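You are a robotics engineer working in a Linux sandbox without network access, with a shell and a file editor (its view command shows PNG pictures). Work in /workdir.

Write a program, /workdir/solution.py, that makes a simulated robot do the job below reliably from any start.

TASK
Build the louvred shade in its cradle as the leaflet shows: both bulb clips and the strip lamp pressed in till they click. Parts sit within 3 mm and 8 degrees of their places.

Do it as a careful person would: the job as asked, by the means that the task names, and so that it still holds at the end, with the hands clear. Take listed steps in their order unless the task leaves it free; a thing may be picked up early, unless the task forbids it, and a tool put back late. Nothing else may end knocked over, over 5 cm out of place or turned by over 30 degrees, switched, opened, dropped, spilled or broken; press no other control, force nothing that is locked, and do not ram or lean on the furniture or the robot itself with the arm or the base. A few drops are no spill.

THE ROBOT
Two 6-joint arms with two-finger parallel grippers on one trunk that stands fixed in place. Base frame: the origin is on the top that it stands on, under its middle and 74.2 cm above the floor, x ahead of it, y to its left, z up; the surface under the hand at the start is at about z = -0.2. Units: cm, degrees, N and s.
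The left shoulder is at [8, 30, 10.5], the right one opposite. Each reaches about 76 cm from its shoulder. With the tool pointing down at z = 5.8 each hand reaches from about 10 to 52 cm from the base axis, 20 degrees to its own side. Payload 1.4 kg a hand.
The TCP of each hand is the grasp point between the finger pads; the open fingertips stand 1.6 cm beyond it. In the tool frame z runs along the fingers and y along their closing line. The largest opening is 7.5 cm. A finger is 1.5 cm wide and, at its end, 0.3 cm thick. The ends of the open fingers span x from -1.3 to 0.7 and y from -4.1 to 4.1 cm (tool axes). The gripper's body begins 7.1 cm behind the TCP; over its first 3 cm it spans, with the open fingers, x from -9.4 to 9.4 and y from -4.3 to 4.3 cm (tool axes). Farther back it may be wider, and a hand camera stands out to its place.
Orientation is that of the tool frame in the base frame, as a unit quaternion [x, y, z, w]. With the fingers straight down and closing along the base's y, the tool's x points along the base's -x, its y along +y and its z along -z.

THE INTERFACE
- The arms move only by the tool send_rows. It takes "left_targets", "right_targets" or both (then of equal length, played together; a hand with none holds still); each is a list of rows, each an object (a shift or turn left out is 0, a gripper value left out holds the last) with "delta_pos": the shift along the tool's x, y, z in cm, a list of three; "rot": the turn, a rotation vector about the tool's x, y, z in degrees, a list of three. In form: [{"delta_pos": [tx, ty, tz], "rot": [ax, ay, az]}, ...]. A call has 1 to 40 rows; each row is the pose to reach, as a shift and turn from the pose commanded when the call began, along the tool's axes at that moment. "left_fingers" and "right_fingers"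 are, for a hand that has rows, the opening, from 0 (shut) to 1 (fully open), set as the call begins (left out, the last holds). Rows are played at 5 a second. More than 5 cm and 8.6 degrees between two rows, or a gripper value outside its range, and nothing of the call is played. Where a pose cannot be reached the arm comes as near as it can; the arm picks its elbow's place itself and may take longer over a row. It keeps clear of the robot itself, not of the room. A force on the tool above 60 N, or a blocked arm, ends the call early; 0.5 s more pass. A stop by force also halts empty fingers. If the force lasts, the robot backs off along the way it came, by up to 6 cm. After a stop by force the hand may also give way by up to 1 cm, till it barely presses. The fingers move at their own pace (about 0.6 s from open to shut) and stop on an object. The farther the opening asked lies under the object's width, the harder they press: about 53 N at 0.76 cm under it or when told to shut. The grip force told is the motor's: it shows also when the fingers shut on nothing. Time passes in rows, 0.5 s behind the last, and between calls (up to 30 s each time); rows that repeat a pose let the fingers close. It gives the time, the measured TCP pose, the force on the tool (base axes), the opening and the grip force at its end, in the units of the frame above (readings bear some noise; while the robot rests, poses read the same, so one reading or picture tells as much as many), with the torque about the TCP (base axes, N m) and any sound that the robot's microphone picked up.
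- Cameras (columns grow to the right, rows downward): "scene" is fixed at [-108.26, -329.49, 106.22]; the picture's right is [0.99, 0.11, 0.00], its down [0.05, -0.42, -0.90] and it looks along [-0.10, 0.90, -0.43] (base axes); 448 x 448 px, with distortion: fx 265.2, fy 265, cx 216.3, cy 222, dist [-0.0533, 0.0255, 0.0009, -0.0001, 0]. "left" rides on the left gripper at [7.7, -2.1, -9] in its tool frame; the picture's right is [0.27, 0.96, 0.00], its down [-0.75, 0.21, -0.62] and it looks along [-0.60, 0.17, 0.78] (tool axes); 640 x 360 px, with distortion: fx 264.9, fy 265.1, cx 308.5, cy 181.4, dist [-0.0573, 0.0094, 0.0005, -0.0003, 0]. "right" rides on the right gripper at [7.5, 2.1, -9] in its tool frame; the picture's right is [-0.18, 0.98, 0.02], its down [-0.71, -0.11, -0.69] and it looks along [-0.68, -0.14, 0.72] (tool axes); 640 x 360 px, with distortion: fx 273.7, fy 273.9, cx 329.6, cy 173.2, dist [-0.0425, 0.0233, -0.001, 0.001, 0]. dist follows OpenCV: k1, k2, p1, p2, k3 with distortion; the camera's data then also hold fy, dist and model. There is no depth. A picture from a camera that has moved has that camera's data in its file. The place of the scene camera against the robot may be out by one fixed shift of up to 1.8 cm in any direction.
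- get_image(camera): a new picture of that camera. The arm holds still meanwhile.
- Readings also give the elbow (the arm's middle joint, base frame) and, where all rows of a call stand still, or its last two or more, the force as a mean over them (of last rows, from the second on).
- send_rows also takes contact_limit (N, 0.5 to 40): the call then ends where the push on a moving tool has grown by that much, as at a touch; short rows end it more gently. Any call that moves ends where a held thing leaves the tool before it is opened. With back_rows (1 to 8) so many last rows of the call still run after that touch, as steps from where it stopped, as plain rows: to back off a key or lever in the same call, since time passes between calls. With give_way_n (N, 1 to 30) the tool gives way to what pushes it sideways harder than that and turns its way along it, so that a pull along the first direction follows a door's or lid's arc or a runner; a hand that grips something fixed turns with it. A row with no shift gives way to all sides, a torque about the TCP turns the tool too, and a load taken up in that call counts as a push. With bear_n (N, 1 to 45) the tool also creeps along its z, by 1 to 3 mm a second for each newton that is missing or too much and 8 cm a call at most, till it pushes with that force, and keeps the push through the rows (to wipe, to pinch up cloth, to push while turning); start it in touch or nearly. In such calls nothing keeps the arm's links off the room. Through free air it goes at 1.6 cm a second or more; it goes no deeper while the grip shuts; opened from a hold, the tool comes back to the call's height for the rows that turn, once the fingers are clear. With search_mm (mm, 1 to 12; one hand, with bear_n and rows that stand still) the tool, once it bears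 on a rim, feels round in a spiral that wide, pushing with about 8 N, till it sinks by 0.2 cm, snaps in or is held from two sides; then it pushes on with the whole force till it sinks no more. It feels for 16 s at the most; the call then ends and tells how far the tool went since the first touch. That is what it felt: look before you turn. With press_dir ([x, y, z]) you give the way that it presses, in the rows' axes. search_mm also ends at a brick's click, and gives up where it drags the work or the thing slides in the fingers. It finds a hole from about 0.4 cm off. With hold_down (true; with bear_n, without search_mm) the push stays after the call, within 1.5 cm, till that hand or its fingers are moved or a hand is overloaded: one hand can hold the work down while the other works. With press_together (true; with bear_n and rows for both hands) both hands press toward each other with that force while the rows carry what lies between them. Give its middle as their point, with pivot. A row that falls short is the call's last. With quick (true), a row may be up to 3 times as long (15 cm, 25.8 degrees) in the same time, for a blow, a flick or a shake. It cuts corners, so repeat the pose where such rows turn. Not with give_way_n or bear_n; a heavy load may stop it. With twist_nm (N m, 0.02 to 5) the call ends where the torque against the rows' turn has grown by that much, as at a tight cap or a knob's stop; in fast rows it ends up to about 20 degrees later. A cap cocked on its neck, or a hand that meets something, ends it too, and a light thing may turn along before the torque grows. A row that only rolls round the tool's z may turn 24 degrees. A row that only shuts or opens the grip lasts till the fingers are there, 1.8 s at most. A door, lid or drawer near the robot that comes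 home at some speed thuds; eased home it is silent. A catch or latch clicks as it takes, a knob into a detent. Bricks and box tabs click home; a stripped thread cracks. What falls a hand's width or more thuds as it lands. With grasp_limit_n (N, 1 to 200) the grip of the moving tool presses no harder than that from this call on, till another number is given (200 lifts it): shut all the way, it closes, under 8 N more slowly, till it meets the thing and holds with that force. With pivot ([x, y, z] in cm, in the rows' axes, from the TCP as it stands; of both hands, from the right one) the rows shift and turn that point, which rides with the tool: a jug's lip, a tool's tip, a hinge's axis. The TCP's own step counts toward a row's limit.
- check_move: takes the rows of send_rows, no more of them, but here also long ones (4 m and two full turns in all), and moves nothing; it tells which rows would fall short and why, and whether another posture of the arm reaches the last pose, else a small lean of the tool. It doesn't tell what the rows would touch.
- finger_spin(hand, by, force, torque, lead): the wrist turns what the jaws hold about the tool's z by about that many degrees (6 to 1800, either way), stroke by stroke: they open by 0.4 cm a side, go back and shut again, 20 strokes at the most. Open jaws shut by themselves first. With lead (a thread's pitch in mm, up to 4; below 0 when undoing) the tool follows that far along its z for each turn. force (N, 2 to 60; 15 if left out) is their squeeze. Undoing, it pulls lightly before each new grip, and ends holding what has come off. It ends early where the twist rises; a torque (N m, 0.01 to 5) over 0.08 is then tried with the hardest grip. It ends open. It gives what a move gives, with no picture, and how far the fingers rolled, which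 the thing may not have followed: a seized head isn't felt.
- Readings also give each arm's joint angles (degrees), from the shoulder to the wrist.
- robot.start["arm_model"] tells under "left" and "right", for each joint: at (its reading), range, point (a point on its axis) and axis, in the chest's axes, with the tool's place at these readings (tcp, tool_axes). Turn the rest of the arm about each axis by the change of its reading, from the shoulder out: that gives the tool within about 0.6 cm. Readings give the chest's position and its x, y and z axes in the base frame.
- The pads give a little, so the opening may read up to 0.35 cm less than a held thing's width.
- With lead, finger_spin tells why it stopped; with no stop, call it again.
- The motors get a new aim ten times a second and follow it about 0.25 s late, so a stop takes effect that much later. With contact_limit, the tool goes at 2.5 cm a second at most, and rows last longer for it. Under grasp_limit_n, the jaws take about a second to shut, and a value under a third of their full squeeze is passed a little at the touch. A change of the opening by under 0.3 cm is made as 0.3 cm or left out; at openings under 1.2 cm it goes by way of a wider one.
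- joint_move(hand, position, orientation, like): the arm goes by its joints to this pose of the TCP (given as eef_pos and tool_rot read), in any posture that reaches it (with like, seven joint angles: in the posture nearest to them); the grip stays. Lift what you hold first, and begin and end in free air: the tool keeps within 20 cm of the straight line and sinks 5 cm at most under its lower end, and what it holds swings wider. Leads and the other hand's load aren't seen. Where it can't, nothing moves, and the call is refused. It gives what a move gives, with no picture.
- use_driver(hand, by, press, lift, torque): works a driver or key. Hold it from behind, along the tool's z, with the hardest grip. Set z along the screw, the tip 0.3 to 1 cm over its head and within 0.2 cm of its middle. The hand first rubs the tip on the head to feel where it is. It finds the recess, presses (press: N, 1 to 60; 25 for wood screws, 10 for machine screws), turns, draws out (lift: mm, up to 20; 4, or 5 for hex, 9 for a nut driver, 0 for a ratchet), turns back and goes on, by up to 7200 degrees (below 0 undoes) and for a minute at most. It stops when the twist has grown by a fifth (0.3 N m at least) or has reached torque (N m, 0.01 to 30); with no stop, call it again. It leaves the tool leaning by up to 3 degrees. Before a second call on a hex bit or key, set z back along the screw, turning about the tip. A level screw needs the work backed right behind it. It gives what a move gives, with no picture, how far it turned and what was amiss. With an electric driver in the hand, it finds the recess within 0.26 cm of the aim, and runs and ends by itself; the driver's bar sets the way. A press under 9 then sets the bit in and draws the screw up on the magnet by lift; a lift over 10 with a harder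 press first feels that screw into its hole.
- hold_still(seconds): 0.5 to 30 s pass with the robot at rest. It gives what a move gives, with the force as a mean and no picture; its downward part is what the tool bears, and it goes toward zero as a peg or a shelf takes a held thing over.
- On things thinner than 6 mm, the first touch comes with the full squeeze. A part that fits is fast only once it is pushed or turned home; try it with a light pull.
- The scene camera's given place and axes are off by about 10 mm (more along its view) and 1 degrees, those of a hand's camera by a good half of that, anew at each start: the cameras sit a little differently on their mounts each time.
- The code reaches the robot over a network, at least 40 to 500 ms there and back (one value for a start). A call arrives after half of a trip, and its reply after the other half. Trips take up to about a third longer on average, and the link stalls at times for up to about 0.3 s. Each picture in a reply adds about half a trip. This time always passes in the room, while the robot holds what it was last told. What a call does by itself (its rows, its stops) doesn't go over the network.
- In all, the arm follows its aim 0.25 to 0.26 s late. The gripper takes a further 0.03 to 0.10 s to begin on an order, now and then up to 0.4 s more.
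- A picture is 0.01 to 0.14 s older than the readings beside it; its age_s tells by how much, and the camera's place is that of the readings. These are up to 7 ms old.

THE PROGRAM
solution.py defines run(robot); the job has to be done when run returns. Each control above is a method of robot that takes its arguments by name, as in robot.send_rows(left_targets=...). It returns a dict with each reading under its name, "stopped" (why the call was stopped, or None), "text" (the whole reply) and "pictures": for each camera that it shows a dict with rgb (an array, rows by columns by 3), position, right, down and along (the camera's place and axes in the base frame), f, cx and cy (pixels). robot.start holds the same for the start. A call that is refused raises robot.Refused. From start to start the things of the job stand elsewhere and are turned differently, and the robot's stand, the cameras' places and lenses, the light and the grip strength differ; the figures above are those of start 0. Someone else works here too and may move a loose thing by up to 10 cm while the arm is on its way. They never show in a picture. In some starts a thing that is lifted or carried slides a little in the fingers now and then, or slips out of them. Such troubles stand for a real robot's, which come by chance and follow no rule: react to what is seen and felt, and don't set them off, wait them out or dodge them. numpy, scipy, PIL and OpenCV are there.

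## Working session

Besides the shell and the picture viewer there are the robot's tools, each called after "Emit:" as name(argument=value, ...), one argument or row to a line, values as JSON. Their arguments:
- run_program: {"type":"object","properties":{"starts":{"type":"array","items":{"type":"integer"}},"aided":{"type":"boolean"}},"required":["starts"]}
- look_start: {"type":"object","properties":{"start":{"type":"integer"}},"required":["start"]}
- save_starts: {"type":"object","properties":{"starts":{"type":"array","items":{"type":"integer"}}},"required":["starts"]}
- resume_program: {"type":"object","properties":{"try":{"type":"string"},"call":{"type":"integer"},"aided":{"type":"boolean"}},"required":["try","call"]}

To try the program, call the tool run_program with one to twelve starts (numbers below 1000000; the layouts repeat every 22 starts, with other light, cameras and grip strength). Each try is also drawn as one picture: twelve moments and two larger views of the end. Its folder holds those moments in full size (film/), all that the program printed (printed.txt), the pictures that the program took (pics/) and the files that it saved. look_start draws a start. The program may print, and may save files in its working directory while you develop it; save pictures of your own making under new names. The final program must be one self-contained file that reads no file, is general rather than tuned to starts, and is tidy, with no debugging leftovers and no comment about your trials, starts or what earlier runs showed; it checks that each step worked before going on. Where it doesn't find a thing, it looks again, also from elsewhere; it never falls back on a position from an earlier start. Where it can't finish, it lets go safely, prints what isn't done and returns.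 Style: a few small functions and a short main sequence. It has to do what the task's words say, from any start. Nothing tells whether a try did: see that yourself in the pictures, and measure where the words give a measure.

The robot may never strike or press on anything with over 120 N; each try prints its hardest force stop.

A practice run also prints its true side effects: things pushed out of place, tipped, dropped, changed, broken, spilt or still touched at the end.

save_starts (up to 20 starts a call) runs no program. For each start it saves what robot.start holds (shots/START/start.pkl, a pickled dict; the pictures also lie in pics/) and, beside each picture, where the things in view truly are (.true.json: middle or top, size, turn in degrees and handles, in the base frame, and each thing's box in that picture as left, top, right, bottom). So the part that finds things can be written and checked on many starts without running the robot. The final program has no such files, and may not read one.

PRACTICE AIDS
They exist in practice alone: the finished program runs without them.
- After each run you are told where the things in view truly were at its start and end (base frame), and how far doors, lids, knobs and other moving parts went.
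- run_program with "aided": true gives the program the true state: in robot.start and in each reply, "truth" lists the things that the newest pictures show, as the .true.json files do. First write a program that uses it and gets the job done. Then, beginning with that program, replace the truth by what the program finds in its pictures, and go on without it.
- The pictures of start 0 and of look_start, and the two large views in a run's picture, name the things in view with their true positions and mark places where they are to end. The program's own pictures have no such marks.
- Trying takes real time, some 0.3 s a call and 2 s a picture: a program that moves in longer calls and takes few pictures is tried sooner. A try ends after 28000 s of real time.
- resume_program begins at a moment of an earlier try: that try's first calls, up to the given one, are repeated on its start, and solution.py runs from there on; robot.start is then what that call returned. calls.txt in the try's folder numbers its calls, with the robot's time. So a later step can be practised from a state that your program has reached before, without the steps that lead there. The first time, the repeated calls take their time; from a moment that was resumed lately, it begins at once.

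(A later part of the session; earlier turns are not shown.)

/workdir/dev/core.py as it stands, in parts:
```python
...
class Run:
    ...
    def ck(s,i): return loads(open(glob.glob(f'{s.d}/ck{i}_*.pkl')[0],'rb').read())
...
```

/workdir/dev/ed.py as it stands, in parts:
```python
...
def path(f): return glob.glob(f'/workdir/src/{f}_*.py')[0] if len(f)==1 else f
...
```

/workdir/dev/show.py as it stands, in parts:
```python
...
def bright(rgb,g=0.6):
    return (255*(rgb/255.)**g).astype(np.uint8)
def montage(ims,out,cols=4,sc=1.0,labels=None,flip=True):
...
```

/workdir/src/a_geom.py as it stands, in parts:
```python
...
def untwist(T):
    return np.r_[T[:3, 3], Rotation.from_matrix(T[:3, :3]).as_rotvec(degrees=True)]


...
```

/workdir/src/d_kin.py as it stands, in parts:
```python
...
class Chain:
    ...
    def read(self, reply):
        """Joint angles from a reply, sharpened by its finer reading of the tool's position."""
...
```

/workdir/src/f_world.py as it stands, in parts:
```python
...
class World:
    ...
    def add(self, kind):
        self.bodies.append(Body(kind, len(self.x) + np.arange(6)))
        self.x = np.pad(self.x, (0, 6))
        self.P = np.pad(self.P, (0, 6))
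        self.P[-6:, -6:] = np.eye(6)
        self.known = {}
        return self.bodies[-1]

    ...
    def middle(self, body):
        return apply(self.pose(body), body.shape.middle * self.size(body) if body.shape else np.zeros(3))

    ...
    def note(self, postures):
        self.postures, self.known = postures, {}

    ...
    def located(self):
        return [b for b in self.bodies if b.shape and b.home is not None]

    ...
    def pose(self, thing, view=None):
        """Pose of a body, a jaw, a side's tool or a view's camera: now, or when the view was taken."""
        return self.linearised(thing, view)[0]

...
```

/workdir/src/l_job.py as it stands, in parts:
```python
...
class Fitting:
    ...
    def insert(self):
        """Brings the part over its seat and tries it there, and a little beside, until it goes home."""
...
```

```bash
cd /workdir && cat dev/core.py | head -150; awk '{printf "%s:%s:%s ", $1,int($2),substr($4,1,1)} END{print ""}' runs/034_start161/calls.txt | tr ' ' '\n' | awk -F: 'NR>1{ if ($2-p>20) printf "[%s@%s] ", $1,$2} {p=$2}' | head -c 2500
```

```text
import sys,pickle,time,glob,os,json; sys.path.insert(0,'/workdir/dev')
os.environ.setdefault('OPENBLAS_NUM_THREADS','1')
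from show import *
for f in sorted(glob.glob('/workdir/src/*.py'))+['/workdir/dev/rec.py']: exec(compile(open(f).read(),f,'exec'))
DEV={}; Arm.post=None; Plan.__new__.__defaults__=(None,)
def stream(f):
    f=open(f,'rb'); L=[]
    while True:
        try: L.append(pickle.load(f))
        except Exception: return L
def readlog(run): return stream(f'{run}/log.pkl')
def getpic(run,L,n,side):
    p=dict(L[n][2]['pictures'][side]); k=sum(side in e[2]['pictures'] for e in L[n+1:]); fs=sorted(glob.glob(f'{run}/pics/*_{side}.png'),key=lambda f:int(os.path.basename(f).split('_')[0])); p['rgb']=cv2.imread(fs[-1-k])[...,::-1].copy(); return p
class Run:
    def __init__(s,name):
        s.d=glob.glob(f'/workdir/runs/{name}*')[0] if not os.path.isdir(f'/workdir/runs/{name}') else f'/workdir/runs/{name}'; s.L=readlog(s.d); s.looks=dict(stream(s.d+'/looks.pkl'))
        m=__import__('re').search(r"'call': (\d+)",open(s.d+'/solution.py').read()); s.n0=int(m[1]) if m else 0
    def pic(s,n):
        side=list(s.L[n-s.n0][2]['pictures'])[0]; return getpic(s.d,s.L,n-s.n0,side)
    def look(s,n):
        W,side,pic,po,body,beside=loads(s.looks[n]); return W,View(side,s.pic(n),po),body,list(beside)
    def ck(s,i): return loads(open(glob.glob(f'{s.d}/ck{i}_*.pkl')[0],'rb').read())
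def survey_of(name):
    R=Run(name); b=R.ck(0); views=[]
    for n,side,po,wob in pickle.load(open(R.d+'/survey.pkl','rb')):
        v=View(side,R.pic(n),po,b.arms[SIDES.index(side)].white); v.wobble=wob; v.n=n; views.append(v)
    th=[]
    for e in R.L[:n+1]:
        for t in e[2].get('truth') or []:
            if not any(t['name']==o['name'] and norm(np.array(t['centre'])-o['centre'])<.6 for o in th): th.append(t)
    return R,b,views,th
def crop_to(W,v,things,im,z,pad=25):
    uv=np.vstack([v.pixels(apply(inv(W.pose(v))@W.sized_pose(t),t.shape.corners)) for t in things]); lo=np.clip(uv.min(0)-pad,0,v.size-20)*z; hi=np.clip(uv.max(0)+pad,20,v.size)*z
    return im[int(lo[1]):int(hi[1]),int(lo[0]):int(hi[0])]
def at_look(name,n):
    """(run, bench, fitting) as they were after the look n"""
    R=Run(name); i=max(int(f.split('/ck')[1].split('_')[0]) for f in glob.glob(R.d+'/ck*') if int(f.split('_')[-1][:-4])<n); b=R.ck(i)
    W,v,body,_=R.look(n); w=b.world; mp=dict(zip(W.bodies,w.bodies)); x,P,st=W.save(); w.restore((x,P,[(mp.get(p,p),h,s) for p,h,s in st])); w.note(W.postures)
    for a in b.arms: a.reading,a.torque,a.gap=W.postures[a.side]
    f=Fitting(b,b.parts[i],SEATS[i]); a=b.arms[SIDES.index(v.side)]; f.plan=Plan(0,a,min(f.part.kind.grips,key=lambda g:abs(g.width*w.scale-a.gap))._replace(width=a.gap),None,4,None); f.view=v
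    return R,b,f
def views_between(R,b,a,z):
    """all views taken between two calls, with postures rebuilt from the control log"""
    C=stream(R.d+'/ctl.pkl'); out=[]
    for n in range(a,z+1):
        if R.L[n][0]!='get_image': continue
        po={}
        for arm in b.arms:
            c=[c for c in C if c['side']==arm.side and c['n']<n][-1]
            po[arm.side]=(c['r'],c['w']-STIFFNESS*(c['aims'][-1]-c['r']),R.L[c['n']][2][arm.side+'_finger_gap'])
        side=R.L[n][1]['camera']; v=View(side,R.pic(n),po,b.arms[SIDES.index(side)].white); v.n=n; out.append(v)
    return out
def tile(im,w=380,h=300):
    s=min(w/im.shape[1],h/im.shape[0]); im=cv2.resize(im,None,fx=s,fy=s,interpolation=cv2.INTER_AREA); c=np.zeros((h,w,3),np.uint8); c[:im.shape[0],:im.shape[1]]=im[:h,:w]; return c
class Replay:
    """a robot that gives the recorded replies"""
    class Refused(Exception): pass
    def __init__(s,name): s.d='/workdir/runs/'+name; s.L=readlog(s.d); s.n=0; s.start=s.reply(0)
    def reply(s,n):
        r=dict(s.L[n][2])
        if s.L[n][0] in('start','get_image'): r['pictures']={k:getpic(s.d,s.L,n,k) for k in r['pictures'] if k in SIDES}
        return r
    def __getattr__(s,name):
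        if name.startswith('__'): raise AttributeError(name)
        def call(**kw):
            s.n+=1; assert s.L[s.n][0]==name,(s.n,name,s.L[s.n][0]); return s.reply(s.n)
        return call
def first_views(name):
    Arm.look,Arm.play=_look,_play
    b=Bench(Replay(name)); return b,b.look_round()
[67@160] [70@199] [555@1272] [615@1451] [713@1722] [791@1945] 
```

```bash
cd /workdir && cat src/j_move.py src/c_parts.py | cut -c1-170
```

```text
# ---------------------------------------------------------------- moving about without touching anything

ELBOW_ROOM = 1.5


def bulk(arm, path, gap):
    """The solids of the hand and of what it holds, each with its poses along a path of joint angles."""
    world = arm.world
    links = world.base(arm.side) @ np.array([arm.chain.links(q) for q in path])
    tools = links[:, 5] @ pose(TOOL)
    solids = [(shape, tools @ shift(y=direction * gap / 2)) for direction, shape in HAND.items()]
    solids += [(CAMERA, tools @ world.mount(arm.side)), (WRIST_MOTOR, links[:, 3])]
    if arm.held:
        solids.append((arm.held.shape, tools @ inv(arm.tool) @ world.sized_pose(arm.held)))
    return solids


class Space:
    """The obstacles around one arm: the table, the things but for one, and the other arm."""

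    def __init__(self, arm, but=None, alone=False):
        self.arm, world = arm, arm.world
        self.obstacles = [(b.shape, np.linalg.inv(world.sized_pose(b)))
                          for b in world.located() if b is not but and b.parent not in SIDES]
        if not alone:
            self.obstacles.append((IDLE_ARM, turn('z', arm.rest[0]) @ pose(-arm.chain.base * [1, -1, 1])))
        if arm.other.post:
            self.obstacles += [(shape, np.linalg.inv(poses[0])) for shape, poses in bulk(arm.other, *arm.other.post)
                               if not (but and shape is but.shape)]

    def around(self, shape, poses, reach):
        return np.min([apart(shape, back @ poses, other, reach) for other, back in self.obstacles], 0)

    def clearances(self, path, gap, reach=ELBOW_ROOM):
        """The free room, up to reach, around each solid of the hand (rows) at each point of the path."""
        return np.array([np.minimum(self.around(shape, poses, reach), apply_each(poses, shape.corners)[..., 2].min(1))
                         for shape, poses in bulk(self.arm, path, gap)])

    def route(self, goal, gap):
        """Joint angles to pass through to goal, with as much room on the way as at its ends."""
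        start, random, best = self.arm.q, np.random.default_rng(0), (-np.inf, None)
        ends = self.clearances([start, goal], gap)
        for trial in range(60):
            vias = np.array([start, goal]) - np.eye(1, 6, 1) * min(7 * trial, 28)
            if trial > 4:
                vias += random.normal(size=(2, 6)) * [15, 10, 12, 12, 8, 40] * min(trial / 15, 1.5)
                vias = np.clip(vias, LOWEST + 5, HIGHEST - 5)
            vias[:, 1] = np.maximum(vias[:, 1], -40)
            corners = [start, *vias, goal]
            path = np.vstack([along(a, b, 4) for a, b in zip(corners, corners[1:])])
            need = np.min([ends[:, [i]] + norm(path - q) / 30 for i, q in enumerate((start, goal))], 0)
            spare = (self.clearances(path, gap) - np.minimum(need, ELBOW_ROOM)).min()
            best = max(best, (spare, corners[1:] if trial else [goal]), key=lambda b: b[0])
            if spare > -0.3 - trial / 100:
                break
        log('route', trial, best[0]) if trial > 4 else 0
        if best[0] < -1.3:
            raise Trouble('there is no free way')
        return best[1]


def travel(arm, goal, gap=None):
    """Moves the arm to the joint angles goal. The fingers open to gap on the way, but shut only there."""
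    opens = gap is not None and gap > arm.gap + 0.1
    if abs(goal - arm.q).max() > 1 or opens:
        arm.follow(Space(arm).route(goal, gap if opens else arm.gap), gap=gap if opens else None)
    if gap is not None and gap < arm.gap - 0.25:
        arm.grip(gap)


def park(arm):
    if abs(arm.q - arm.rest).max() > 5 and not arm.post:
        travel(arm, arm.rest, None if arm.held else 0)


def sightings(view, mask, cameras, points):
    """How well a camera like that of the view sees each point (columns) through a mask from each pose (rows)."""
    local = apply_each(np.linalg.inv(cameras), points)
    free = sample(mask, view.pixels(local)) * view.shows(local)
    return free * (cameras[:, 2, 3:] / norm(local)) ** 2 * np.minimum(1, 28 / norm(local))


def scan(arms, points, views, most):
    """Adds views until the points have been seen several times."""
    world, views, random = arms[0].world, list(views), np.random.default_rng(int(arms[0].reply['clock']))
    choices, worth = [], []
    for arm in arms:
        pool = random.uniform([-95, -28, 60, 35, -40, -105], [95, 40, 130, 82, 40, 105], (1200, 6))
        tools = world.base(arm.side) @ np.array([arm.chain.tool(q) for q in pool])
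        high = tools[:, 2, 3] > 12
        choices += [(arm, q) for q in pool[high]]
        worth.append(sightings(arm.model, arm.model.edges.free, tools[high] @ world.mount(arm.side), points))
    worth, chosen, spaces = np.vstack(worth), [], {arm: Space(arm) for arm in arms}
    seen = sum(sightings(view, edges_of(world, view).lit, world.pose(view)[None], points)[0] for view in views)
    while len(chosen) < most and (gain := (worth * np.exp(-seen)).mean(1)).max() > 0.015:
        i = gain.argmax()
        arm, q = choices[i]
        if spaces[arm].clearances([q], 0, 3).min() > 2.5:
            chosen.append(choices[i])
            seen = seen + worth[i]
        worth[i] = 0
    log('scan', len(chosen), np.percentile(seen, [0, 10, 50]))
    for arm, q in sorted(chosen, key=lambda c: (c[0].side, c[1][5])):
        with contextlib.suppress(Trouble):
            park(arm.other)
            travel(arm, q, 0)
            views.append(arm.look())
    return views


# ---------------------------------------------------------------- the kit at scale 1, and the robot's body

PIN_X, CHEEK_X, LOUVRE_XS = 11.0, 13.11, (-8, -4.8, -1.6, 1.6, 4.8, 8)
RIM, SLOT_FLOOR, PIN_TOP = 5.58, 4.37, 1.52


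def trough_shape():
    """A floor with two pins, two bends, and two walls whose rims are slotted for the plates."""
    arc = [(np.sin(a), np.cos(a)) for a in np.radians(np.arange(0, 91, 18))]
    bend = [slab((-14, 14), [(1.85 + r * s, 2.35 - r * c) for s, c in pair for r in (2.35, 2.05)])
            for pair in zip(arc, arc[1:])]
    wall = (3.9, 4.2)
    teeth = [box(xs, wall, (SLOT_FLOOR, RIM))
             for xs in ((-1.435, 1.435), (1.765, 4.635), (4.965, 7.835), (8.165, 12.645), (13.575, 14))]
    pin = np.vstack([circle(PIN_X, 0, z, r) for z, r in ((0.3, 0.29), (1.2, 0.29), (PIN_TOP, 0.17))])
    return Shape([box((-14, 14), (-1.85, 1.85), (0, 0.3)), *mirrored('xy', *teeth[1:]), *mirrored('x', pin),
                  *mirrored('y', *bend, box((-14, 14), wall, (2.35, SLOT_FLOOR)), teeth[0])])


def cradle_shape():
    """A board with four posts and two end stops."""
    post = slab((7.42, 9.59), [(4.31, 1.03), (5.59, 1.03), (5.59, 4.47), (4.59, 4.47), (4.31, 3.93)])
    stop = slab((-2.38, 2.38), [(14.12, 1.03), (15.2, 1.03), (15.2, 3.07), (14.4, 3.07), (14.12, 2.52)])
    return Shape([box((-15.2, 15.2), (-5.59, 5.59), (0, 1.03)), *mirrored('xy', post),
                  *mirrored('x', stop[:, [1, 0, 2]])],
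                 [circle(x, y, 1.03, 0.315) for x in (-12.52, 0, 12.52) for y in (-4.6, 4.6)])


def plate(thickness, *halves):
    """An upright plate made of the given half outlines and their mirror images."""
    return Shape([np.vstack(mirrored('y', slab((-thickness / 2, thickness / 2), half))) for half in halves])


def finger_shape(direction):
    cuts = [box(xs, ys, [z]) * [1, direction, 1] for z, xs, ys in (
        (1.35, (-0.58, 0.59), (-0.05, 0.28)), (-1.27, (-2.98, 0.6), (0.09, 0.75)),
        (-4.95, (-6.35, 0.6), (0.3, 2.29)), (-5, (-8.8, 0.6), (0.4, 2.3)), (-7.1, (-9.2, 0.6), (0.4, 2.5)))]
    return Shape([np.vstack(cuts[:2]), np.vstack(cuts[1:3])], plain=[np.vstack(cuts[2:])])


def pinches(point, axis, width, depth, tilts, cost=0):
    """Grips that close along an axis of a part, with the fingertips reaching depth beyond the point."""
    upright = {'x': turn('z', 90), 'y': np.eye(4), 'z': turn('z', 90) @ turn('x', 90)}[axis]
    return [Grip(pose(point) @ upright @ turn('y', 180 + tilt) @ turn('z', flip) @ shift(z=depth - FINGER_TIP),
                 width, cost + (abs(tilt) if len(tilts) < 12 else 0) / 3) for tilt in tilts for flip in (0, 180)]


def plate_grips(thickness, height, aside):
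    """Grips by the faces, for fitting a plate, and by the edges, aside from the middle, for one that lies flat."""
    faces = [g for y in (0, -1.5, 1.5) for g in pinches((0, y, height - 1), 'x', thickness, 1, LEANING, 14 * abs(y))]
    edges = [g for y in (-aside, aside) for g in pinches((0, y, height / 2), 'z', height, thickness / 3, LEANING)]
    return faces + [g._replace(pose=turn('z', yaw) @ g.pose, cost=3 * g.cost) for g in edges for yaw in (0, 180)]


Grip = collections.namedtuple('Grip', 'pose width cost')


class Kind:
    """A sort of thing: its shape and colour, how it may lie, how it is gripped, and turns that leave it the same."""

    def __init__(self, name, shape, warmth=(), lightness=(0, 9), rests=(), grips=(), rolls=(0,)):
        self.name, self.shape, self.warmth, self.lightness, self.grips = name, shape, warmth, lightness, grips
        self.rests = [lying(shape, T) for T in (np.eye(4), *rests)]
        self.twins = [turn('z', yaw) @ turn('x', roll) for yaw in (0, 180) for roll in rolls]


FINGER_TIP = 1.4
LEANING, ALL_ROUND = range(-40, 41, 10), range(-180, 180, 10)
ON_A_FACE = turn('y', 90), turn('y', -90)
NEUTRAL, WARM = (-0.09, 0.1), (0.05, 1)

TROUGH = Kind('trough', trough_shape(), WARM,
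              grips=[g for y in (-4.05, 4.05) for g in pinches((0, y, RIM - 1), 'y', 0.3, 1.4, LEANING)])
REFLECTOR = Kind('reflector', Shape(
    [box((-12.4, 12.4), (-1.6, 1.6), (0, 0.1)),
     *mirrored('y', slab((-9.5, 9.5), [(1.6, 0), (2.49, 1.26), (2.39, 1.32), (1.53, 0.1)]))],
    mirrored('x', circle(PIN_X, 0, 0.1, 0.35))), NEUTRAL, (1.2, 9),
    grips=[g._replace(cost=g.cost + 3 * abs(x * np.sign(g.pose[0, 0]) - 6))
           for x in (-6, 0, 6) for g in pinches((x, 0, 1.26), 'y', 4.98, 0.5, LEANING)])
CLIP = Kind('clip', Shape(
    [box((-0.88, 0.88), (-1.38, 1.38), (0, 1.32)), *mirrored('y', box((-0.88, 0.88), (0.7, 1.38), (1.32, 2.87)))],
    step=0.1), NEUTRAL, (0.1, 2.2), [turn('y', 90), turn('x', 90), turn('x', 180)],
    pinches((0, 0, 1.6), 'y', 2.76, 0.45, ALL_ROUND, 5) + pinches((0, 0, 1.6), 'y', 2.76, 0.7, (-10, 0, 10))
    + pinches((0, 0, 0.8), 'x', 1.76, 0.45, ALL_ROUND, 25)
    + [g for y in (-0.9, 0.9) for g in pinches((0, y, 1.43), 'z', 2.87, 0.45, ALL_ROUND, 30)])
LAMP = Kind('lamp', Shape([rod((-9.8, 0.8), (-9.43, 1.25), (9.43, 1.25), (9.8, 0.8)),
                           *mirrored('x', rod((9.8, 0.6), (11.57, 0.6)))]), NEUTRAL, (1.2, 9),
            [turn('y', 4), turn('y', 8)],
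            [Grip(turn('x', roll) @ g.pose, g.width, g.cost + abs(roll) / 8) for roll in LEANING
             for x in (-3.5, 0, 3.5) for g in pinches((x, 0, 0), 'y', 2.5, 0.85 - abs(roll) / 90, LEANING, 7 * abs(x))],
            range(-50, 51, 10))
LAMP.rests.append(shift(z=2.2))
CHEEK = Kind('cheek', plate(0.78, [(4.68, 4.02), (4.68, 5.92), (4.05, 6.55)],
                            [(1.87, 0), (2.82, 0.25), (3.52, 0.95), (3.77, 1.9), (3.77, 4.02)]), WARM,
             rests=ON_A_FACE, grips=plate_grips(0.78, 6.55, 1.6))
LOUVRE = Kind('louvre', plate(0.2, [(4.68, 0.42), (4.68, 2.58), (4.4, 2.86)], [(3.63, 0), (3.83, 0.42)]), WARM,
              rests=ON_A_FACE, grips=plate_grips(0.2, 2.86, 2.5))
CRADLE = Kind('cradle', cradle_shape(), WARM)
RACK = Kind('rack', Shape([box((-12, 12), (-4, 4), (0, 0.4)), *mirrored('y', box((-12, 12), (2.5, 3.5), (0.4, 1.6)))]))
RACK_SLOTS = {CHEEK: (-10.5, 10.5), LOUVRE: (-7.5, -4.5, -1.5, 1.5, 4.5, 7.5)}
FULL_RACK = Kind('rack', Shape(RACK.shape.solids + [solid + [x, 0, 0.41] for kind, xs in RACK_SLOTS.items()
                                                    for x in xs for solid in kind.shape.solids]), WARM)
PACKET = Kind('packet', Shape([box((-5, 5), (-2.4, 2.4), (0, 2.8))]), (-1, -0.13), rests=[turn('x', 90), turn('y', 90)])
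# Things to keep off: the row of easels before the back wall, a side wall, the mast with the arms' feet, a parked arm.
EASEL = Kind('easel', Shape([], plain=[box((-90, 90), (19, 60), (0, 90))] + [
    slab(xs, [(0.3, 0), (19, 26), (60, 0)]) for xs in ((-90, -44), (-23.5, 23.5), (44, 90))]))
WALL = Kind('wall', Shape([], plain=[box((0, 40), (-90, 90), (0, 90))]))
FEET = Kind('feet', Shape([], plain=[
    column(-1.75, 0, 7.3, 10), column(-1.75, 0, 6.3, 70),
    *mirrored('y', box((1.5, 11), (18.5, 41.5), (0, 2)), column(6, 30, 6, 16))]))
IDLE_ARM = Shape([], plain=[box((-16, 28), (-7.5, 7.5), (0, 45))])
HAND = {1: finger_shape(1), -1: finger_shape(-1),
        0: Shape([], plain=[box((-9.4, 0.6), (-5, 5), (-8.8, -6.3)), box((-8.5, -1.5), (-3, 3), (-20, -8.8))])}
WRIST_MOTOR = Shape([], plain=[box((-9.7, 3.5), (-3.5, 3.5), (-3.5, 10.8))])
CAMERA = Shape([], plain=[box((-1.4, 1.4), (-1.4, 1.4), (-2.4, 0.6))])
```

```bash
cd /workdir && cat > dev/w.py <<'EOF'
"""w.py rundir n n n ... [z=0.5] [cols=4]: raw pictures of a run without a log"""
import sys,glob,os,cv2,numpy as np
sys.path.insert(0,'/workdir/dev')
from show import *
d=glob.glob('/workdir/runs/'+sys.argv[1]+'*')[0]; o=dict(z=.6,cols=4); ims=[];lab=[]
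for a in sys.argv[2:]:
    if '=' in a: o[a.split('=')[0]]=eval(a.split('=')[1])
for a in sys.argv[2:]:
    if '=' in a: continue
    f=glob.glob(f'{d}/pics/{int(a):03d}_*.png')[0]
    im=cv2.resize(bright(cv2.imread(f)[...,::-1].copy()),None,fx=o['z'],fy=o['z'],interpolation=cv2.INTER_AREA)[::-1,::-1]
    ims.append(im); lab.append(os.path.basename(f)[:-4])
montage(ims,'/workdir/pics/m.png',o['cols'],1,lab,flip=False)
EOF
ls runs/034_start161/pics/*.png | xargs -n1 basename | sed 's/_left.png/L/; s/_right.png/R/' | sort -n | tr '\n' ' '
```

```text
000L 000R 000_scene.png 008L 010L 013L 015L 018L 020L 023L 026L 028L 031L 034L 036L 039L 041L 044L 048R 050R 053R 055R 058R 060R 063R 066R 068R 071R 074R 076R 079R 081R 084R 089R 093L 095L 100L 102L 103R 107L 108R 119L 120R 125R 127R 132R 134R 135L 138R 139L 157L 158R 162R 164R 168R 171R 177R 182L 184L 186L 189L 192R 194R 197R 199R 203L 206L 208L 211R 214R 216R 218R 220R 224L 226L 230L 232L 239L 241L 243L 247L 250L 256L 259L 261L 265L 267L 273L 276L 278L 282L 284L 290L 293L 295L 299L 301L 307L 309L 312L 316L 318L 324L 326L 328L 333L 335L 341L 343L 345L 349L 352L 358L 360L 362L 366L 368L 375L 377L 379L 383L 385L 392L 394L 396L 400L 402L 408L 410L 412L 417L 419L 425L 427L 429L 433L 435L 442L 444L 446L 450L 452L 458L 461L 463L 467L 469L 475L 477L 479L 483L 486L 492L 494L 496L 500L 502L 508L 511L 513L 517L 519L 525L 527L 529L 533L 535L 542L 544L 546L 550L 552L 558L 562R 565R 569R 571R 577R 581L 583L 591L 594L 596L 598L 602R 605R 608R 613L 615L 617L 621R 624R 627R 630R 634L 637L 639L 641L 643L 647R 650R 654L 656L 658L 660L 665R 668R 671R 675L 677L 679L 683R 686R 690R 694L 696L 698L 700L 702L 706R 709R 714L 716L 718L 720L 722L 724L 726L 728L 730L 732L 736R 739R 742R 745R 748R 751R 756L 758L 760L 762L 764L 766L 768L 772R 776L 778L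 781L 785R 788R 791R 794R 798L 800L 802L 804L 806L 810R 813R 816R 820R 823R 826R 829R 833L 835L 837L 839L 843R 846R 849R 852R 857L 859L 861L 864L 868R 871R 874R 878L 880L 882L 884L 888R 891R 894R 898R 901R 903R 905R 915L 917L 919L 921L 923L 925L 927L 929L 931L 933L 936R 938R 940R 943R 945R 947R 949R 951R 955R 957R 963R 965R 967R 971R 973R 979R 981R 983R 987R 989R 990L 993R 994L 1013L 1015L 1019L 1021L 1027L 1029L 1031L 1035L 1037L 1043L 1045L 1047L 1052L 1054L 1060L 1062L 1064L 1068L 1070L 1076L 1078L 1080L 1084L 1086L 1092L 1094L 1097L 1099L 1101L 1103L 1105L 1108L 1110L 1112L 1114L 1117R 1119R 1121R 1123R 1125R 1127R 1129R 1132L 1134L 1138L 1140L 1146L 1148L 1150L 1159L 1161L 1163L 1165L 1167L 1169L 1172R 1175L 1177L 1185L 1187L 1189L 1191L 1193L 1195L 1197L 1199L 1201L 1205L 
```

```bash
cd /workdir && python dev/w.py 034_start161 177 224 226 230 232 239 241 243 247 250 256 259 265 273 276 290 z=0.6 cols=4
```

```text
(no output)
```

View /workdir/pics/m.png

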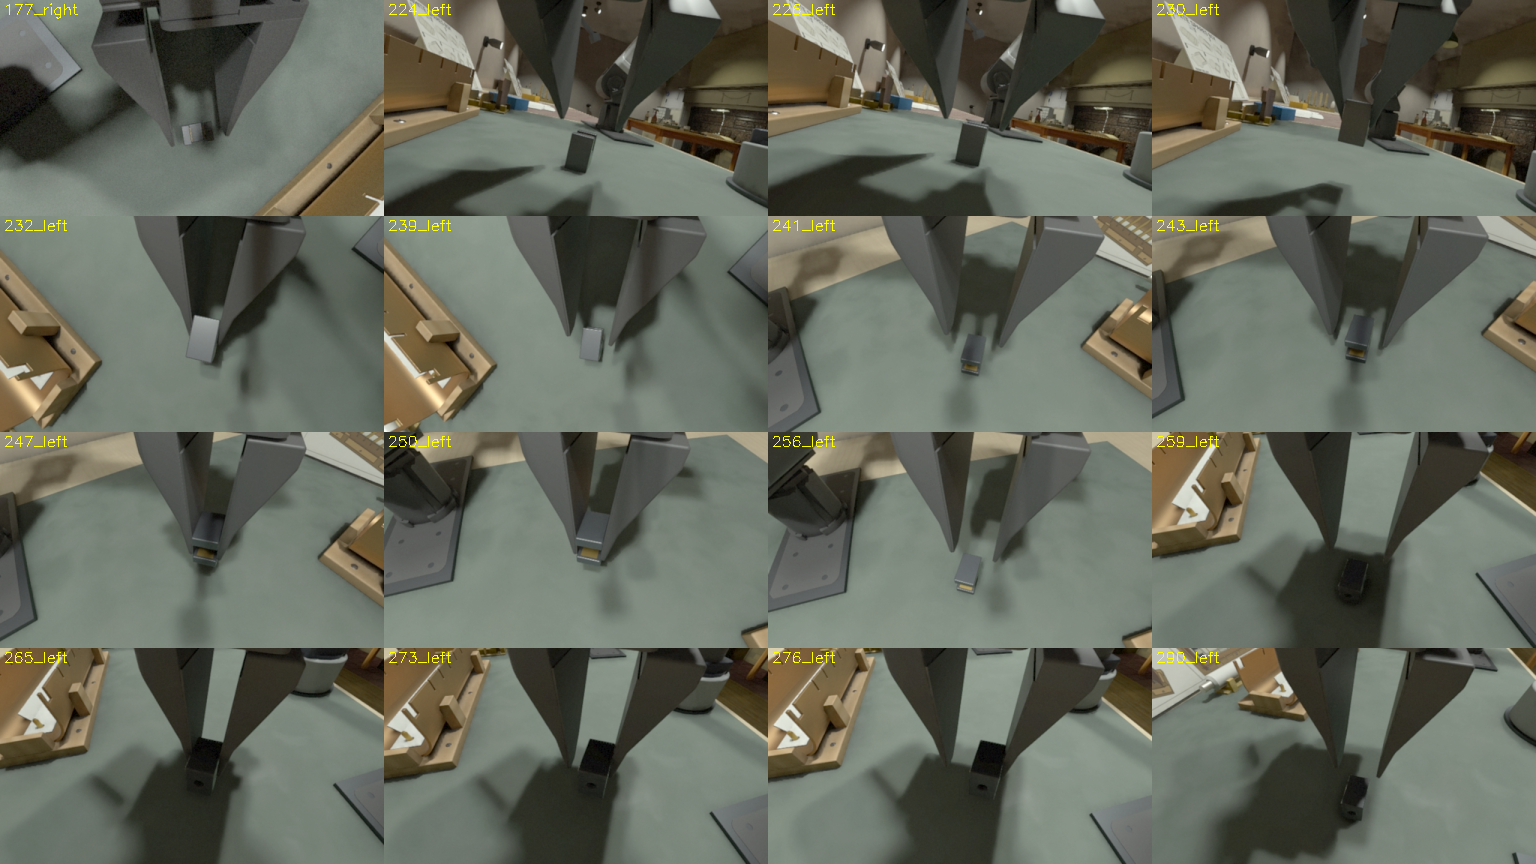

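```bash
cd /workdir && python dev/w.py 034_start161 162 164 168 171 542 550 558 562 565 569 571 577 581 583 591 955 957 963 971 979 z=0.6 cols=4
```

```text
(no output)
```

View /workdir/pics/m.png

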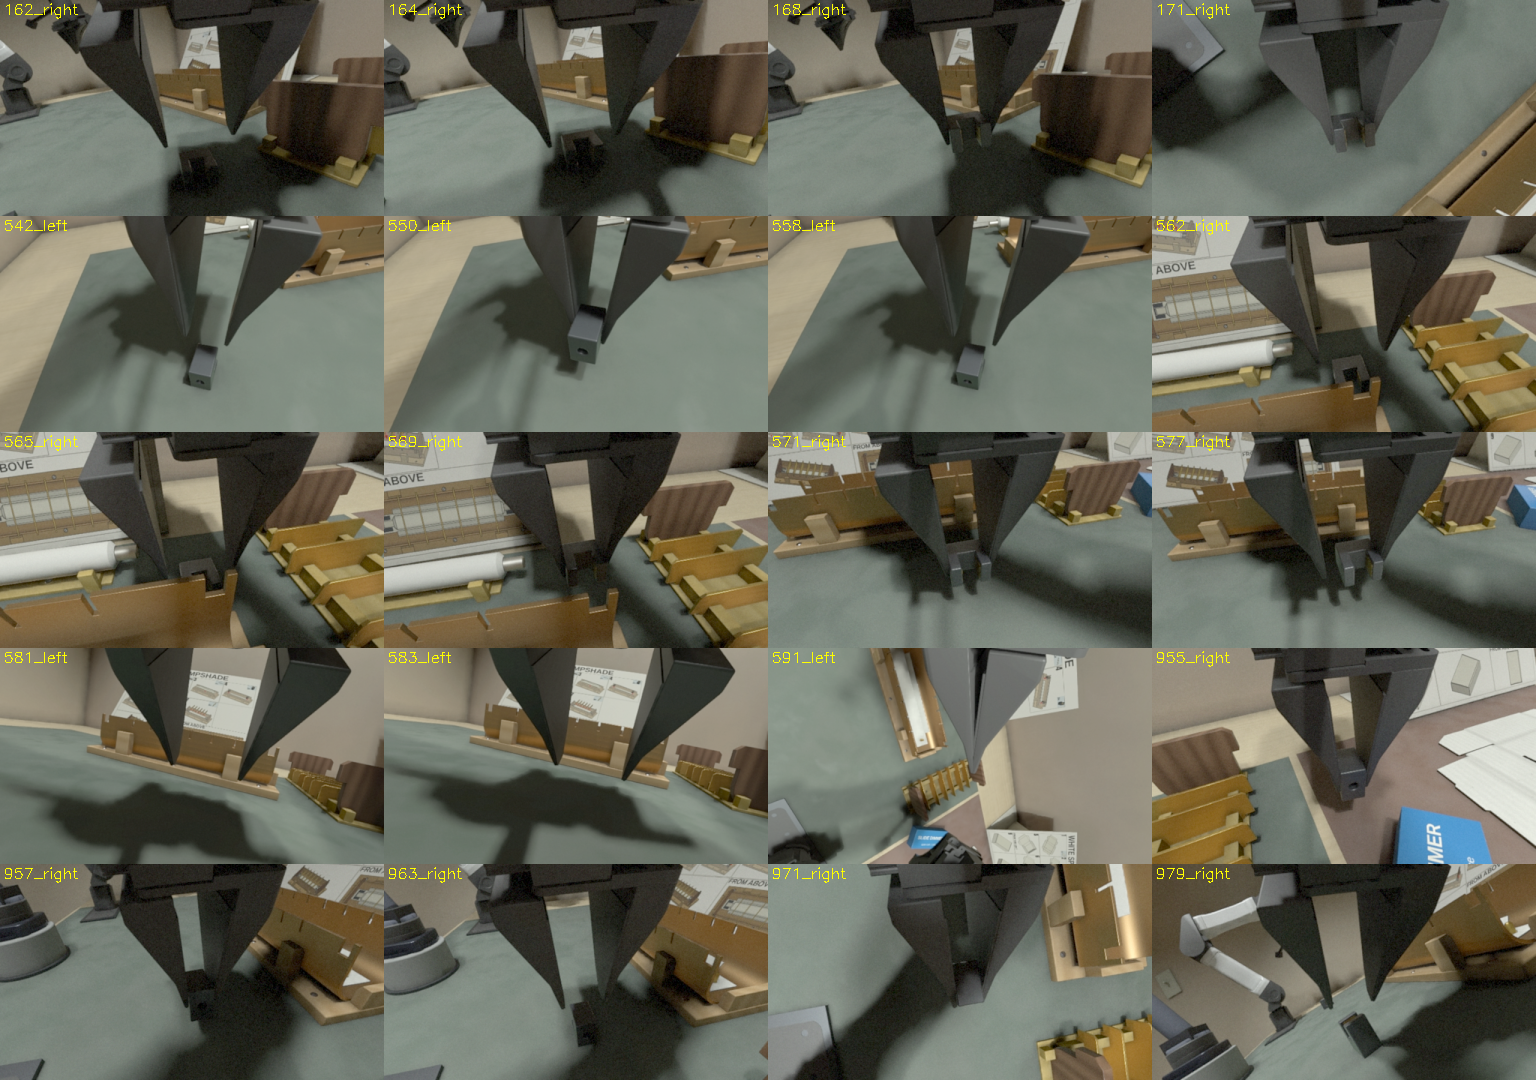

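```bash
cd /workdir && python - <<'EOF'
import sys,glob,cv2,numpy as np
sys.path.insert(0,'dev')
from show import *
ims=[];lab=[]
for n in (565,569,571,577,171,177,224,230):
    f=glob.glob(f'runs/034_start161/pics/{n}_*.png')[0]
    im=bright(cv2.imread(f)[...,::-1].copy())[::-1,::-1][140:330,220:430]
    im=(255*(im/255.)**0.7).astype(np.uint8)
    ims.append(cv2.resize(im,None,fx=2,fy=2,interpolation=cv2.INTER_CUBIC)); lab.append(n)
montage(ims,'pics/m.png',4,1,lab,flip=False)
EOF
cat dev/t34.py; sed -n '/def release/,/^$/p;/def grip/,/^$/p;/^def approach/,/^$/p' src/g_arm.py
```

```text
"""t34 half n kinds: is there a way for parts that someone has moved?"""
exec(open('/workdir/dev/core.py').read())
log=lambda *a:0
RUNS={}
for r in sorted(glob.glob('/workdir/runs/02[5-8]_start*')):
    s=int(r.split('start')[-1])
    if glob.glob(r+'/ck3_*') and '027' not in r: RUNS[s%22]=os.path.basename(r)
half,n=int(sys.argv[1]),int(sys.argv[2]); out=[]
def cases(k,n,idx):
    R=Run(RUNS[k])
    for i in idx:
        if not glob.glob(f'{R.d}/ck{i}_*'): continue
        b=R.ck(i); W=b.world; seat=SEATS[i]; rnd=np.random.default_rng(k*20+i)
        for a in b.arms: a.snags.clear(); a.barred.clear(); a.reading=a.rest; a.gap=0; W.note({**W.postures,a.side:(a.rest,a.torque,0)})
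        for part in [p for p in b.parts if p.kind is seat.kind and p.parent is None and p.home is not None]:
            T0,m=W.pose(part),W.middle(part)
            if part.kind is LAMP and m[2]>1.8: continue
            for j in range(n+1):
                for _ in range(50):
                    a,d=rnd.uniform(0,6.3),rnd.uniform(6,10); T=pose(m+d*np.array([np.cos(a),np.sin(a),0]))@turn('z',rnd.uniform(-30,30))@pose(-m)@T0 if j else T0
                    S=T*np.r_[[W.scale]*3,1]
                    if all(apart(part.shape,(np.linalg.inv(W.sized_pose(o))@S)[None],o.shape,1)[0]>(0 if o.kind is FEET else .5) for o in W.located() if o is not part): break
                else: continue
                W.put(part,None,T,FLAT); yield b,part,seat,j
            W.put(part,None,T0,FLAT)
if __name__=='__main__':
  for k in sorted(RUNS)[half::2]:
    for b,part,seat,j in cases(k,n,eval(sys.argv[3])):
        t=time.process_time(); f=Fitting(b,part,seat)
        try: f.decide(False); c=f.plan.cost
        except Trouble: c=np.inf
        m=b.world.middle(part); out.append((k,part.kind.name,j,c,m,time.process_time()-t))
        if c>130: print(k,part.kind.name,j,round(c,0),m.round(0),flush=True)
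  for name in ('trough','reflector','clip','lamp'):
    o=[x for x in out if x[1]==name and x[2]]
    if o: print(name,len(o),'none',sum(x[3]==np.inf for x in o),'cpu',round(np.mean([x[5] for x in o]),1),round(max(x[5] for x in o),1))
def approach(T, distance=4.):
    """The tool pose, above and behind T in the plane between the pads, from which the hand looks and goes in."""
    return T @ shift(T[2, 0] * distance / 2, 0, (T[2, 2] - 1) * distance / 2)

    def grip(self, gap):
        self.play([self.aim] * 4, gap)

    def release(self, by):
        """Opens the fingers by that much and draws them back. Where they spread against walls, they ease off first."""
        self.expect_load(0)
        wide = min(self.gap + by, FULL_GAP - 0.1)
        for _ in range(4):
            with contextlib.suppress(Trouble):
                self.relax()
                self.grip(wide)
                if self.gap < wide - 0.12:
                    self.grip(self.gap - 0.3)
            if self.squeeze < 1:
                break
            with contextlib.suppress(Trouble):
                self.glide(shift(z=0.25) @ self.tool, free=False)
        self.back_off()
```

View /workdir/pics/m.png

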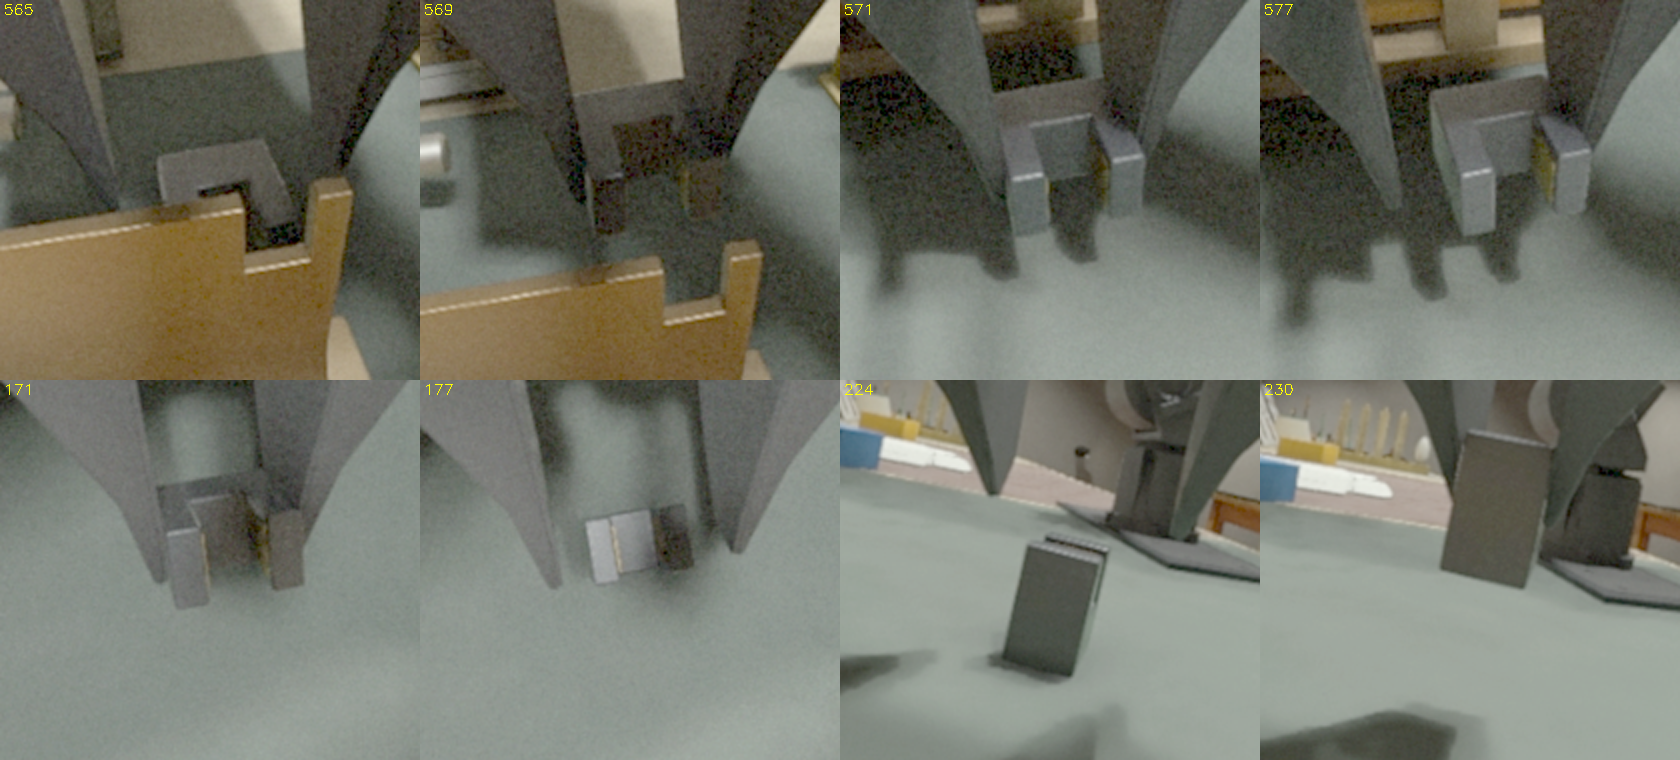

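```bash
cd /workdir && tail -3 runs/034_start161/calls.txt; awk '{ if ($2-p>5) printf "[%s:%d] ", $1,$2-p} {p=$2}' runs/034_start161/calls.txt | head -c 2000; echo; grep -c get_image runs/034_start161/calls.txt; cat runs/034_start161/pics/241_left.json | head -c 900; python - <<'EOF'
import json,glob,numpy as np
np.set_printoptions(precision=2,suppress=True)
print()
for n in (162,171,177,224,230,232,239,241,247,250,259,265,267,276,282,284,293,299,301,309,316,318,326,333,335,343,349,352,360,366,368):
    j=json.load(open(glob.glob(f'/workdir/runs/034_start161/pics/{n}_*.json')[0]))
    R=np.array([j['right'],j['down'],j['along']]).T
    M=np.array([[0.27,0.96,0],[-0.75,0.21,-0.62],[-0.6,0.17,0.78]]).T if 'left' in glob.glob(f'/workdir/runs/034_start161/pics/{n}_*.json')[0] else np.array([[-0.18,0.98,0.02],[-0.71,-0.11,-0.69],[-0.68,-0.14,0.72]]).T
    p=[7.7,-2.1,-9] if M[0,0]>0 else [7.5,2.1,-9]
    T=R@M.T; print(n,np.array(j['position'])-T@p,'z',T[:,2],'y',T[:,1],'lean',round(np.degrees(np.arccos(min(1,-T[2,2])))))
EOF
ls -d runs/*_start7 runs/*_start73 runs/*_start51 runs/*_start29 2>/dev/null
```

```text
1135 2764.8 s send_rows
1136 2765.1 s get_image
1137 2784.7 s send_rows
[25:8] [56:8] [67:26] [70:34] [97:5] [140:6] [148:5] [150:6] [156:7] [158:5] [161:7] [165:5] [167:5] [169:6] [173:7] [175:5] [176:5] [180:5] [186:9] [195:8] [203:10] [219:11] [235:5] [267:5] [299:5] [315:6] [331:5] [347:5] [363:5] [371:5] [379:6] [387:5] [395:5] [403:5] [411:5] [419:5] [427:6] [435:6] [443:6] [451:6] [459:6] [467:6] [475:7] [483:6] [491:7] [499:6] [507:5] [517:5] [525:5] [527:6] [543:7] [545:5] [552:7] [555:29] [557:6] [561:5] [567:6] [576:9] [578:6] [582:7] [589:5] [595:7] [597:6] [605:6] [615:28] [617:6] [621:5] [624:5] [630:7] [633:8] [635:5] [641:6] [649:9] [652:9] [654:6] [662:5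] [674:5] [681:5] [693:8] [695:6] [703:7] [713:25] [715:6] [721:5] [722:5] [734:7] [736:6] [738:5] [742:5] [756:5] [768:10] [770:5] [776:5] [779:5] [782:5] [788:8] [791:27] [793:6] [799:9] [803:5] [812:7] [814:6] [822:5] [832:7] [838:9] [848:6] [850:6] [864:6] [870:5] [875:7] [883:10] [891:7] [907:5] [915:7] [944:9] [954:6] [962:7] [970:6] [978:7] [986:6] [994:8] [1002:7] [1010:8] [1018:7] [1026:7] [1028:5] [1045:5] [1056:6] [1062:14] [1071:10] [1079:11] [1088:6] [1101:5] [1104:8] [1114:8] [1127:6] [1129:7] [1137:19] 
388
{"position": [18.56, 8.28, 15.25], "right": [-0.8063, 0.5906, 0.0335], "down": [0.4832, 0.6247, 0.6134], "along": [0.3414, 0.5107, -0.7891], "f": 290.3, "cx": 307.8, "cy": 169.2, "fy": 289.3, "dist": [-0.071, 0.0174, -0.0001, 0.0014, 0], "model": "radial", "age_s": 0.135}
162 [ 22.06 -26.44   4.36] z [ 0.15  0.42 -0.89] y [-0.89  0.45  0.07] lean 27
171 [ 23.   -15.28   5.28] z [ 0.56 -0.4  -0.72] y [-0.52 -0.85  0.08] lean 44
177 [ 21.81 -14.73   6.22] z [ 0.54 -0.4  -0.74] y [-0.52 -0.85  0.08] lean 42
224 [21.57 -2.77  4.65] z [-0.38 -0.66 -0.65] y [ 0.9  -0.42 -0.11] lean 50
230 [21.59 -4.68  5.66] z [-0.35 -0.68 -0.63] y [ 0.91 -0.41 -0.06] lean 51
232 [23.03 14.68  4.16] z [ 0.56  0.35 -0.74] y [ 0.52 -0.85 -0.01] lean 42
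239 [21.83 13.9   5.9 ] z [ 0.58  0.37 -0.72] y [ 0.55 -0.83  0.01] lean 44
241 [23.01 14.77  6.17] z [-0.03  0.01 -1.  ] y [-0.61  0.78  0.03] lean 5
247 [23.23 14.6   4.86] z [-0.03  0.01 -1.  ] y [-0.63  0.77  0.03] lean 5
250 [22.99 17.27  5.01] z [-0.09 -0.09 -0.99] y [-0.89  0.44  0.04] lean 9
259 [21.89 16.86  5.7 ] z [-0.04  0.03 -1.  ] y [ 0.88 -0.46 -0.05] lean 6
265 [22.3  16.91  4.78] z [-0.03  0.02 -1.  ] y [ 0.88 -0.46 -0.04] lean 5
267 [20.28 14.79  4.23] z [-0.04  0.03 -1.  ] y [ 0.89 -0.45 -0.05] lean 6
276 [20.21 15.33  5.74] z [-0.03  0.03 -1.  ] y [ 0.9  -0.42 -0.04] lean 5
282 [20.37 15.51  4.71] z [-0.03  0.03 -1.  ] y [ 0.9  -0.42 -0.04] lean 5
284 [23.68 17.8   4.38] z [-0.03  0.01 -1.  ] y [ 1.    0.05 -0.03] lean 5
293 [23.57 17.82  5.71] z [-0.04  0.03 -1.  ] y [ 0.99  0.09 -0.04] lean 6
299 [23.68 17.78  4.61] z [-0.04  0.03 -1.  ] y [ 0.99  0.09 -0.04] lean 6
301 [20.6  14.88  4.28] z [-0.04  0.02 -1.  ] y [ 0.99  0.08 -0.04] lean 5
309 [20.53 15.02  5.52] z [-0.03  0.03 -1.  ] y [ 0.99  0.08 -0.03] lean 5
316 [20.63 15.02  4.56] z [-0.02  0.03 -1.  ] y [ 0.99  0.08 -0.02] lean 5
318 [21.17 18.09  4.11] z [-0.03  0.02 -1.  ] y [ 0.82  0.56 -0.02] lean 5
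326 [20.92 18.02  5.58] z [-0.03  0.02 -1.  ] y [ 0.83  0.55 -0.01] lean 5
333 [21.02 18.1   4.67] z [-0.03  0.02 -1.  ] y [ 0.83  0.55 -0.01] lean 5
335 [24.35 20.96  3.86] z [-0.03  0.03 -1.  ] y [ 0.83  0.55 -0.01] lean 5
343 [24.04 20.98  5.53] z [-0.03  0.02 -1.  ] y [ 0.83  0.56 -0.01] lean 5
349 [24.06 20.95  4.78] z [-0.02  0.02 -1.  ] y [ 0.83  0.56 -0.01] lean 5
352 [27.3  17.79  4.09] z [ 0.09 -0.18 -0.98] y [ 0.83  0.55 -0.03] lean 13
360 [27.74 17.38  5.59] z [-0.02  0.02 -1.  ] y [ 0.83  0.55 -0.01] lean 5
366 [27.89 17.43  4.56] z [-0.03  0.02 -1.  ] y [ 0.83  0.55 -0.01] lean 5
368 [30.38 20.49  3.95] z [-0.03  0.03 -1.  ] y [ 0.83  0.55 -0.01] lean 5
runs/018_start7
runs/026_start73
runs/028_start73
runs/033_start73
```

```bash
cd /workdir && cat > dev/t40.py <<'EOF'
exec(open('/workdir/dev/core.py').read())
log=lambda *a:0
R=Run('033_start73'); b=R.ck(2); W=b.world
for a in b.arms: a.snags.clear(); a.barred.clear(); a.reading=a.rest; a.gap=0; W.note({**W.postures,a.side:(a.rest,a.torque,0)})
for o in W.located(): print(o.kind.name, W.middle(o).round(1), untwist(W.pose(o))[3:].round(0))
EOF
python dev/t40.py
```

```text
cradle [38.2 -5.9  2.1] [-0. -0. 89.]
rack [ 41.2 -29.9   0.8] [ -0.   0. 179.]
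packet [ 31.6 -41.7   1.5] [ -1.  -0. 141.]
trough [38.3 -5.9  3.7] [-0.  0. 89.]
reflector [38.3 -5.9  2. ] [-0.  0. 89.]
clip [ 23.4 -24.6   0.8] [ 90.  53. -90.]
clip [ 46.4 -18.8   0.8] [ 127.    1. -127.]
lamp [49.9 -3.2  1.9] [ 4.  4. 89.]
cheek [ 51.2 -30.1   3.4] [ -0.  -0. 179.]
cheek [ 31.3 -29.7   3.5] [ -0.   0. 179.]
louvre [ 48.2 -30.1   1.7] [ -4.   0. 179.]
louvre [ 45.6 -30.    1.7] [  1.   1. 179.]
louvre [ 42.6 -30.    1.7] [ -7.   0. 179.]
louvre [ 39.9 -29.9   1.7] [  2.   0. 179.]
louvre [ 37.1 -29.8   1.7] [  4.   1. 179.]
louvre [ 34.1 -29.9   1.7] [ -0.   0. 179.]
easel [83.7  1.4 45. ] [ -0.  -0. -91.]
feet [ 1.5  0.  35. ] [0. 0. 0.]
wall [39.9 67.9 45. ] [ 0. -0. 89.]
```

Emit:
save_starts(
  starts=[161],
)

```text
shots/161: start.pkl, pics/000_scene.true.json, pics/000_right.true.json, pics/000_left.true.json
```

```bash
cd /workdir && python - <<'EOF'
import json,glob
seen=set()
for f in glob.glob('shots/161/pics/*.true.json'):
    j=json.load(open(f))
    for t in (j if isinstance(j,list) else j.get('things',j)):
        k=(t['name'],tuple(np.round(t.get('centre',[0]),0)) if 0 else str(t.get('centre')))
        if k in seen or 'louvre' in t['name'] or 'box' in t['name']: continue
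        seen.add(k); print({a:b for a,b in t.items() if a not in('box','handles')})
EOF
```

```text
{'name': 'slotted trough', 'centre': [33.5, 23.7, 2.3], 'size': [26.6, 8.0, 5.3], 'yaw': -52.0, 'tilt': 0, 'foot_top_z': [-0.4, 4.9]}
{'name': 'walnut end cheek', 'centre': [30.6, -30.3, 3.1], 'size': [0.8, 8.9, 6.3], 'yaw': -2.0, 'tilt': 0, 'foot_top_z': [0.0, 6.3]}
{'name': 'walnut end cheek', 'centre': [50.5, -30.8, 3.1], 'size': [0.8, 8.9, 6.3], 'yaw': -2.0, 'tilt': 0, 'foot_top_z': [0.0, 6.3]}
{'name': 'bulb clip', 'centre': [45.9, -19.4, 0.5], 'size': [1.7, 2.7, 2.8], 'yaw': 55.0, 'tilt': 90, 'foot_top_z': [-0.4, 1.3]}
{'name': 'strip lamp', 'centre': [49.3, -3.8, 1.7], 'size': [22.0, 2.4, 2.4], 'yaw': -92.0, 'tilt': 5, 'foot_top_z': [0.5, 3.0]}
{'name': 'dimmer packet', 'centre': [30.8, -42.3, 1.1], 'size': [10.1, 4.9, 3.0], 'yaw': -40.0, 'tilt': 0, 'foot_top_z': [-0.4, 2.6]}
{'name': 'leaflet', 'centre': [63.6, 3.2, 12.9], 'size': [42.0, 19.3, 26.5], 'yaw': -90.0, 'tilt': 0, 'foot_top_z': [-0.4, 26.1]}
```

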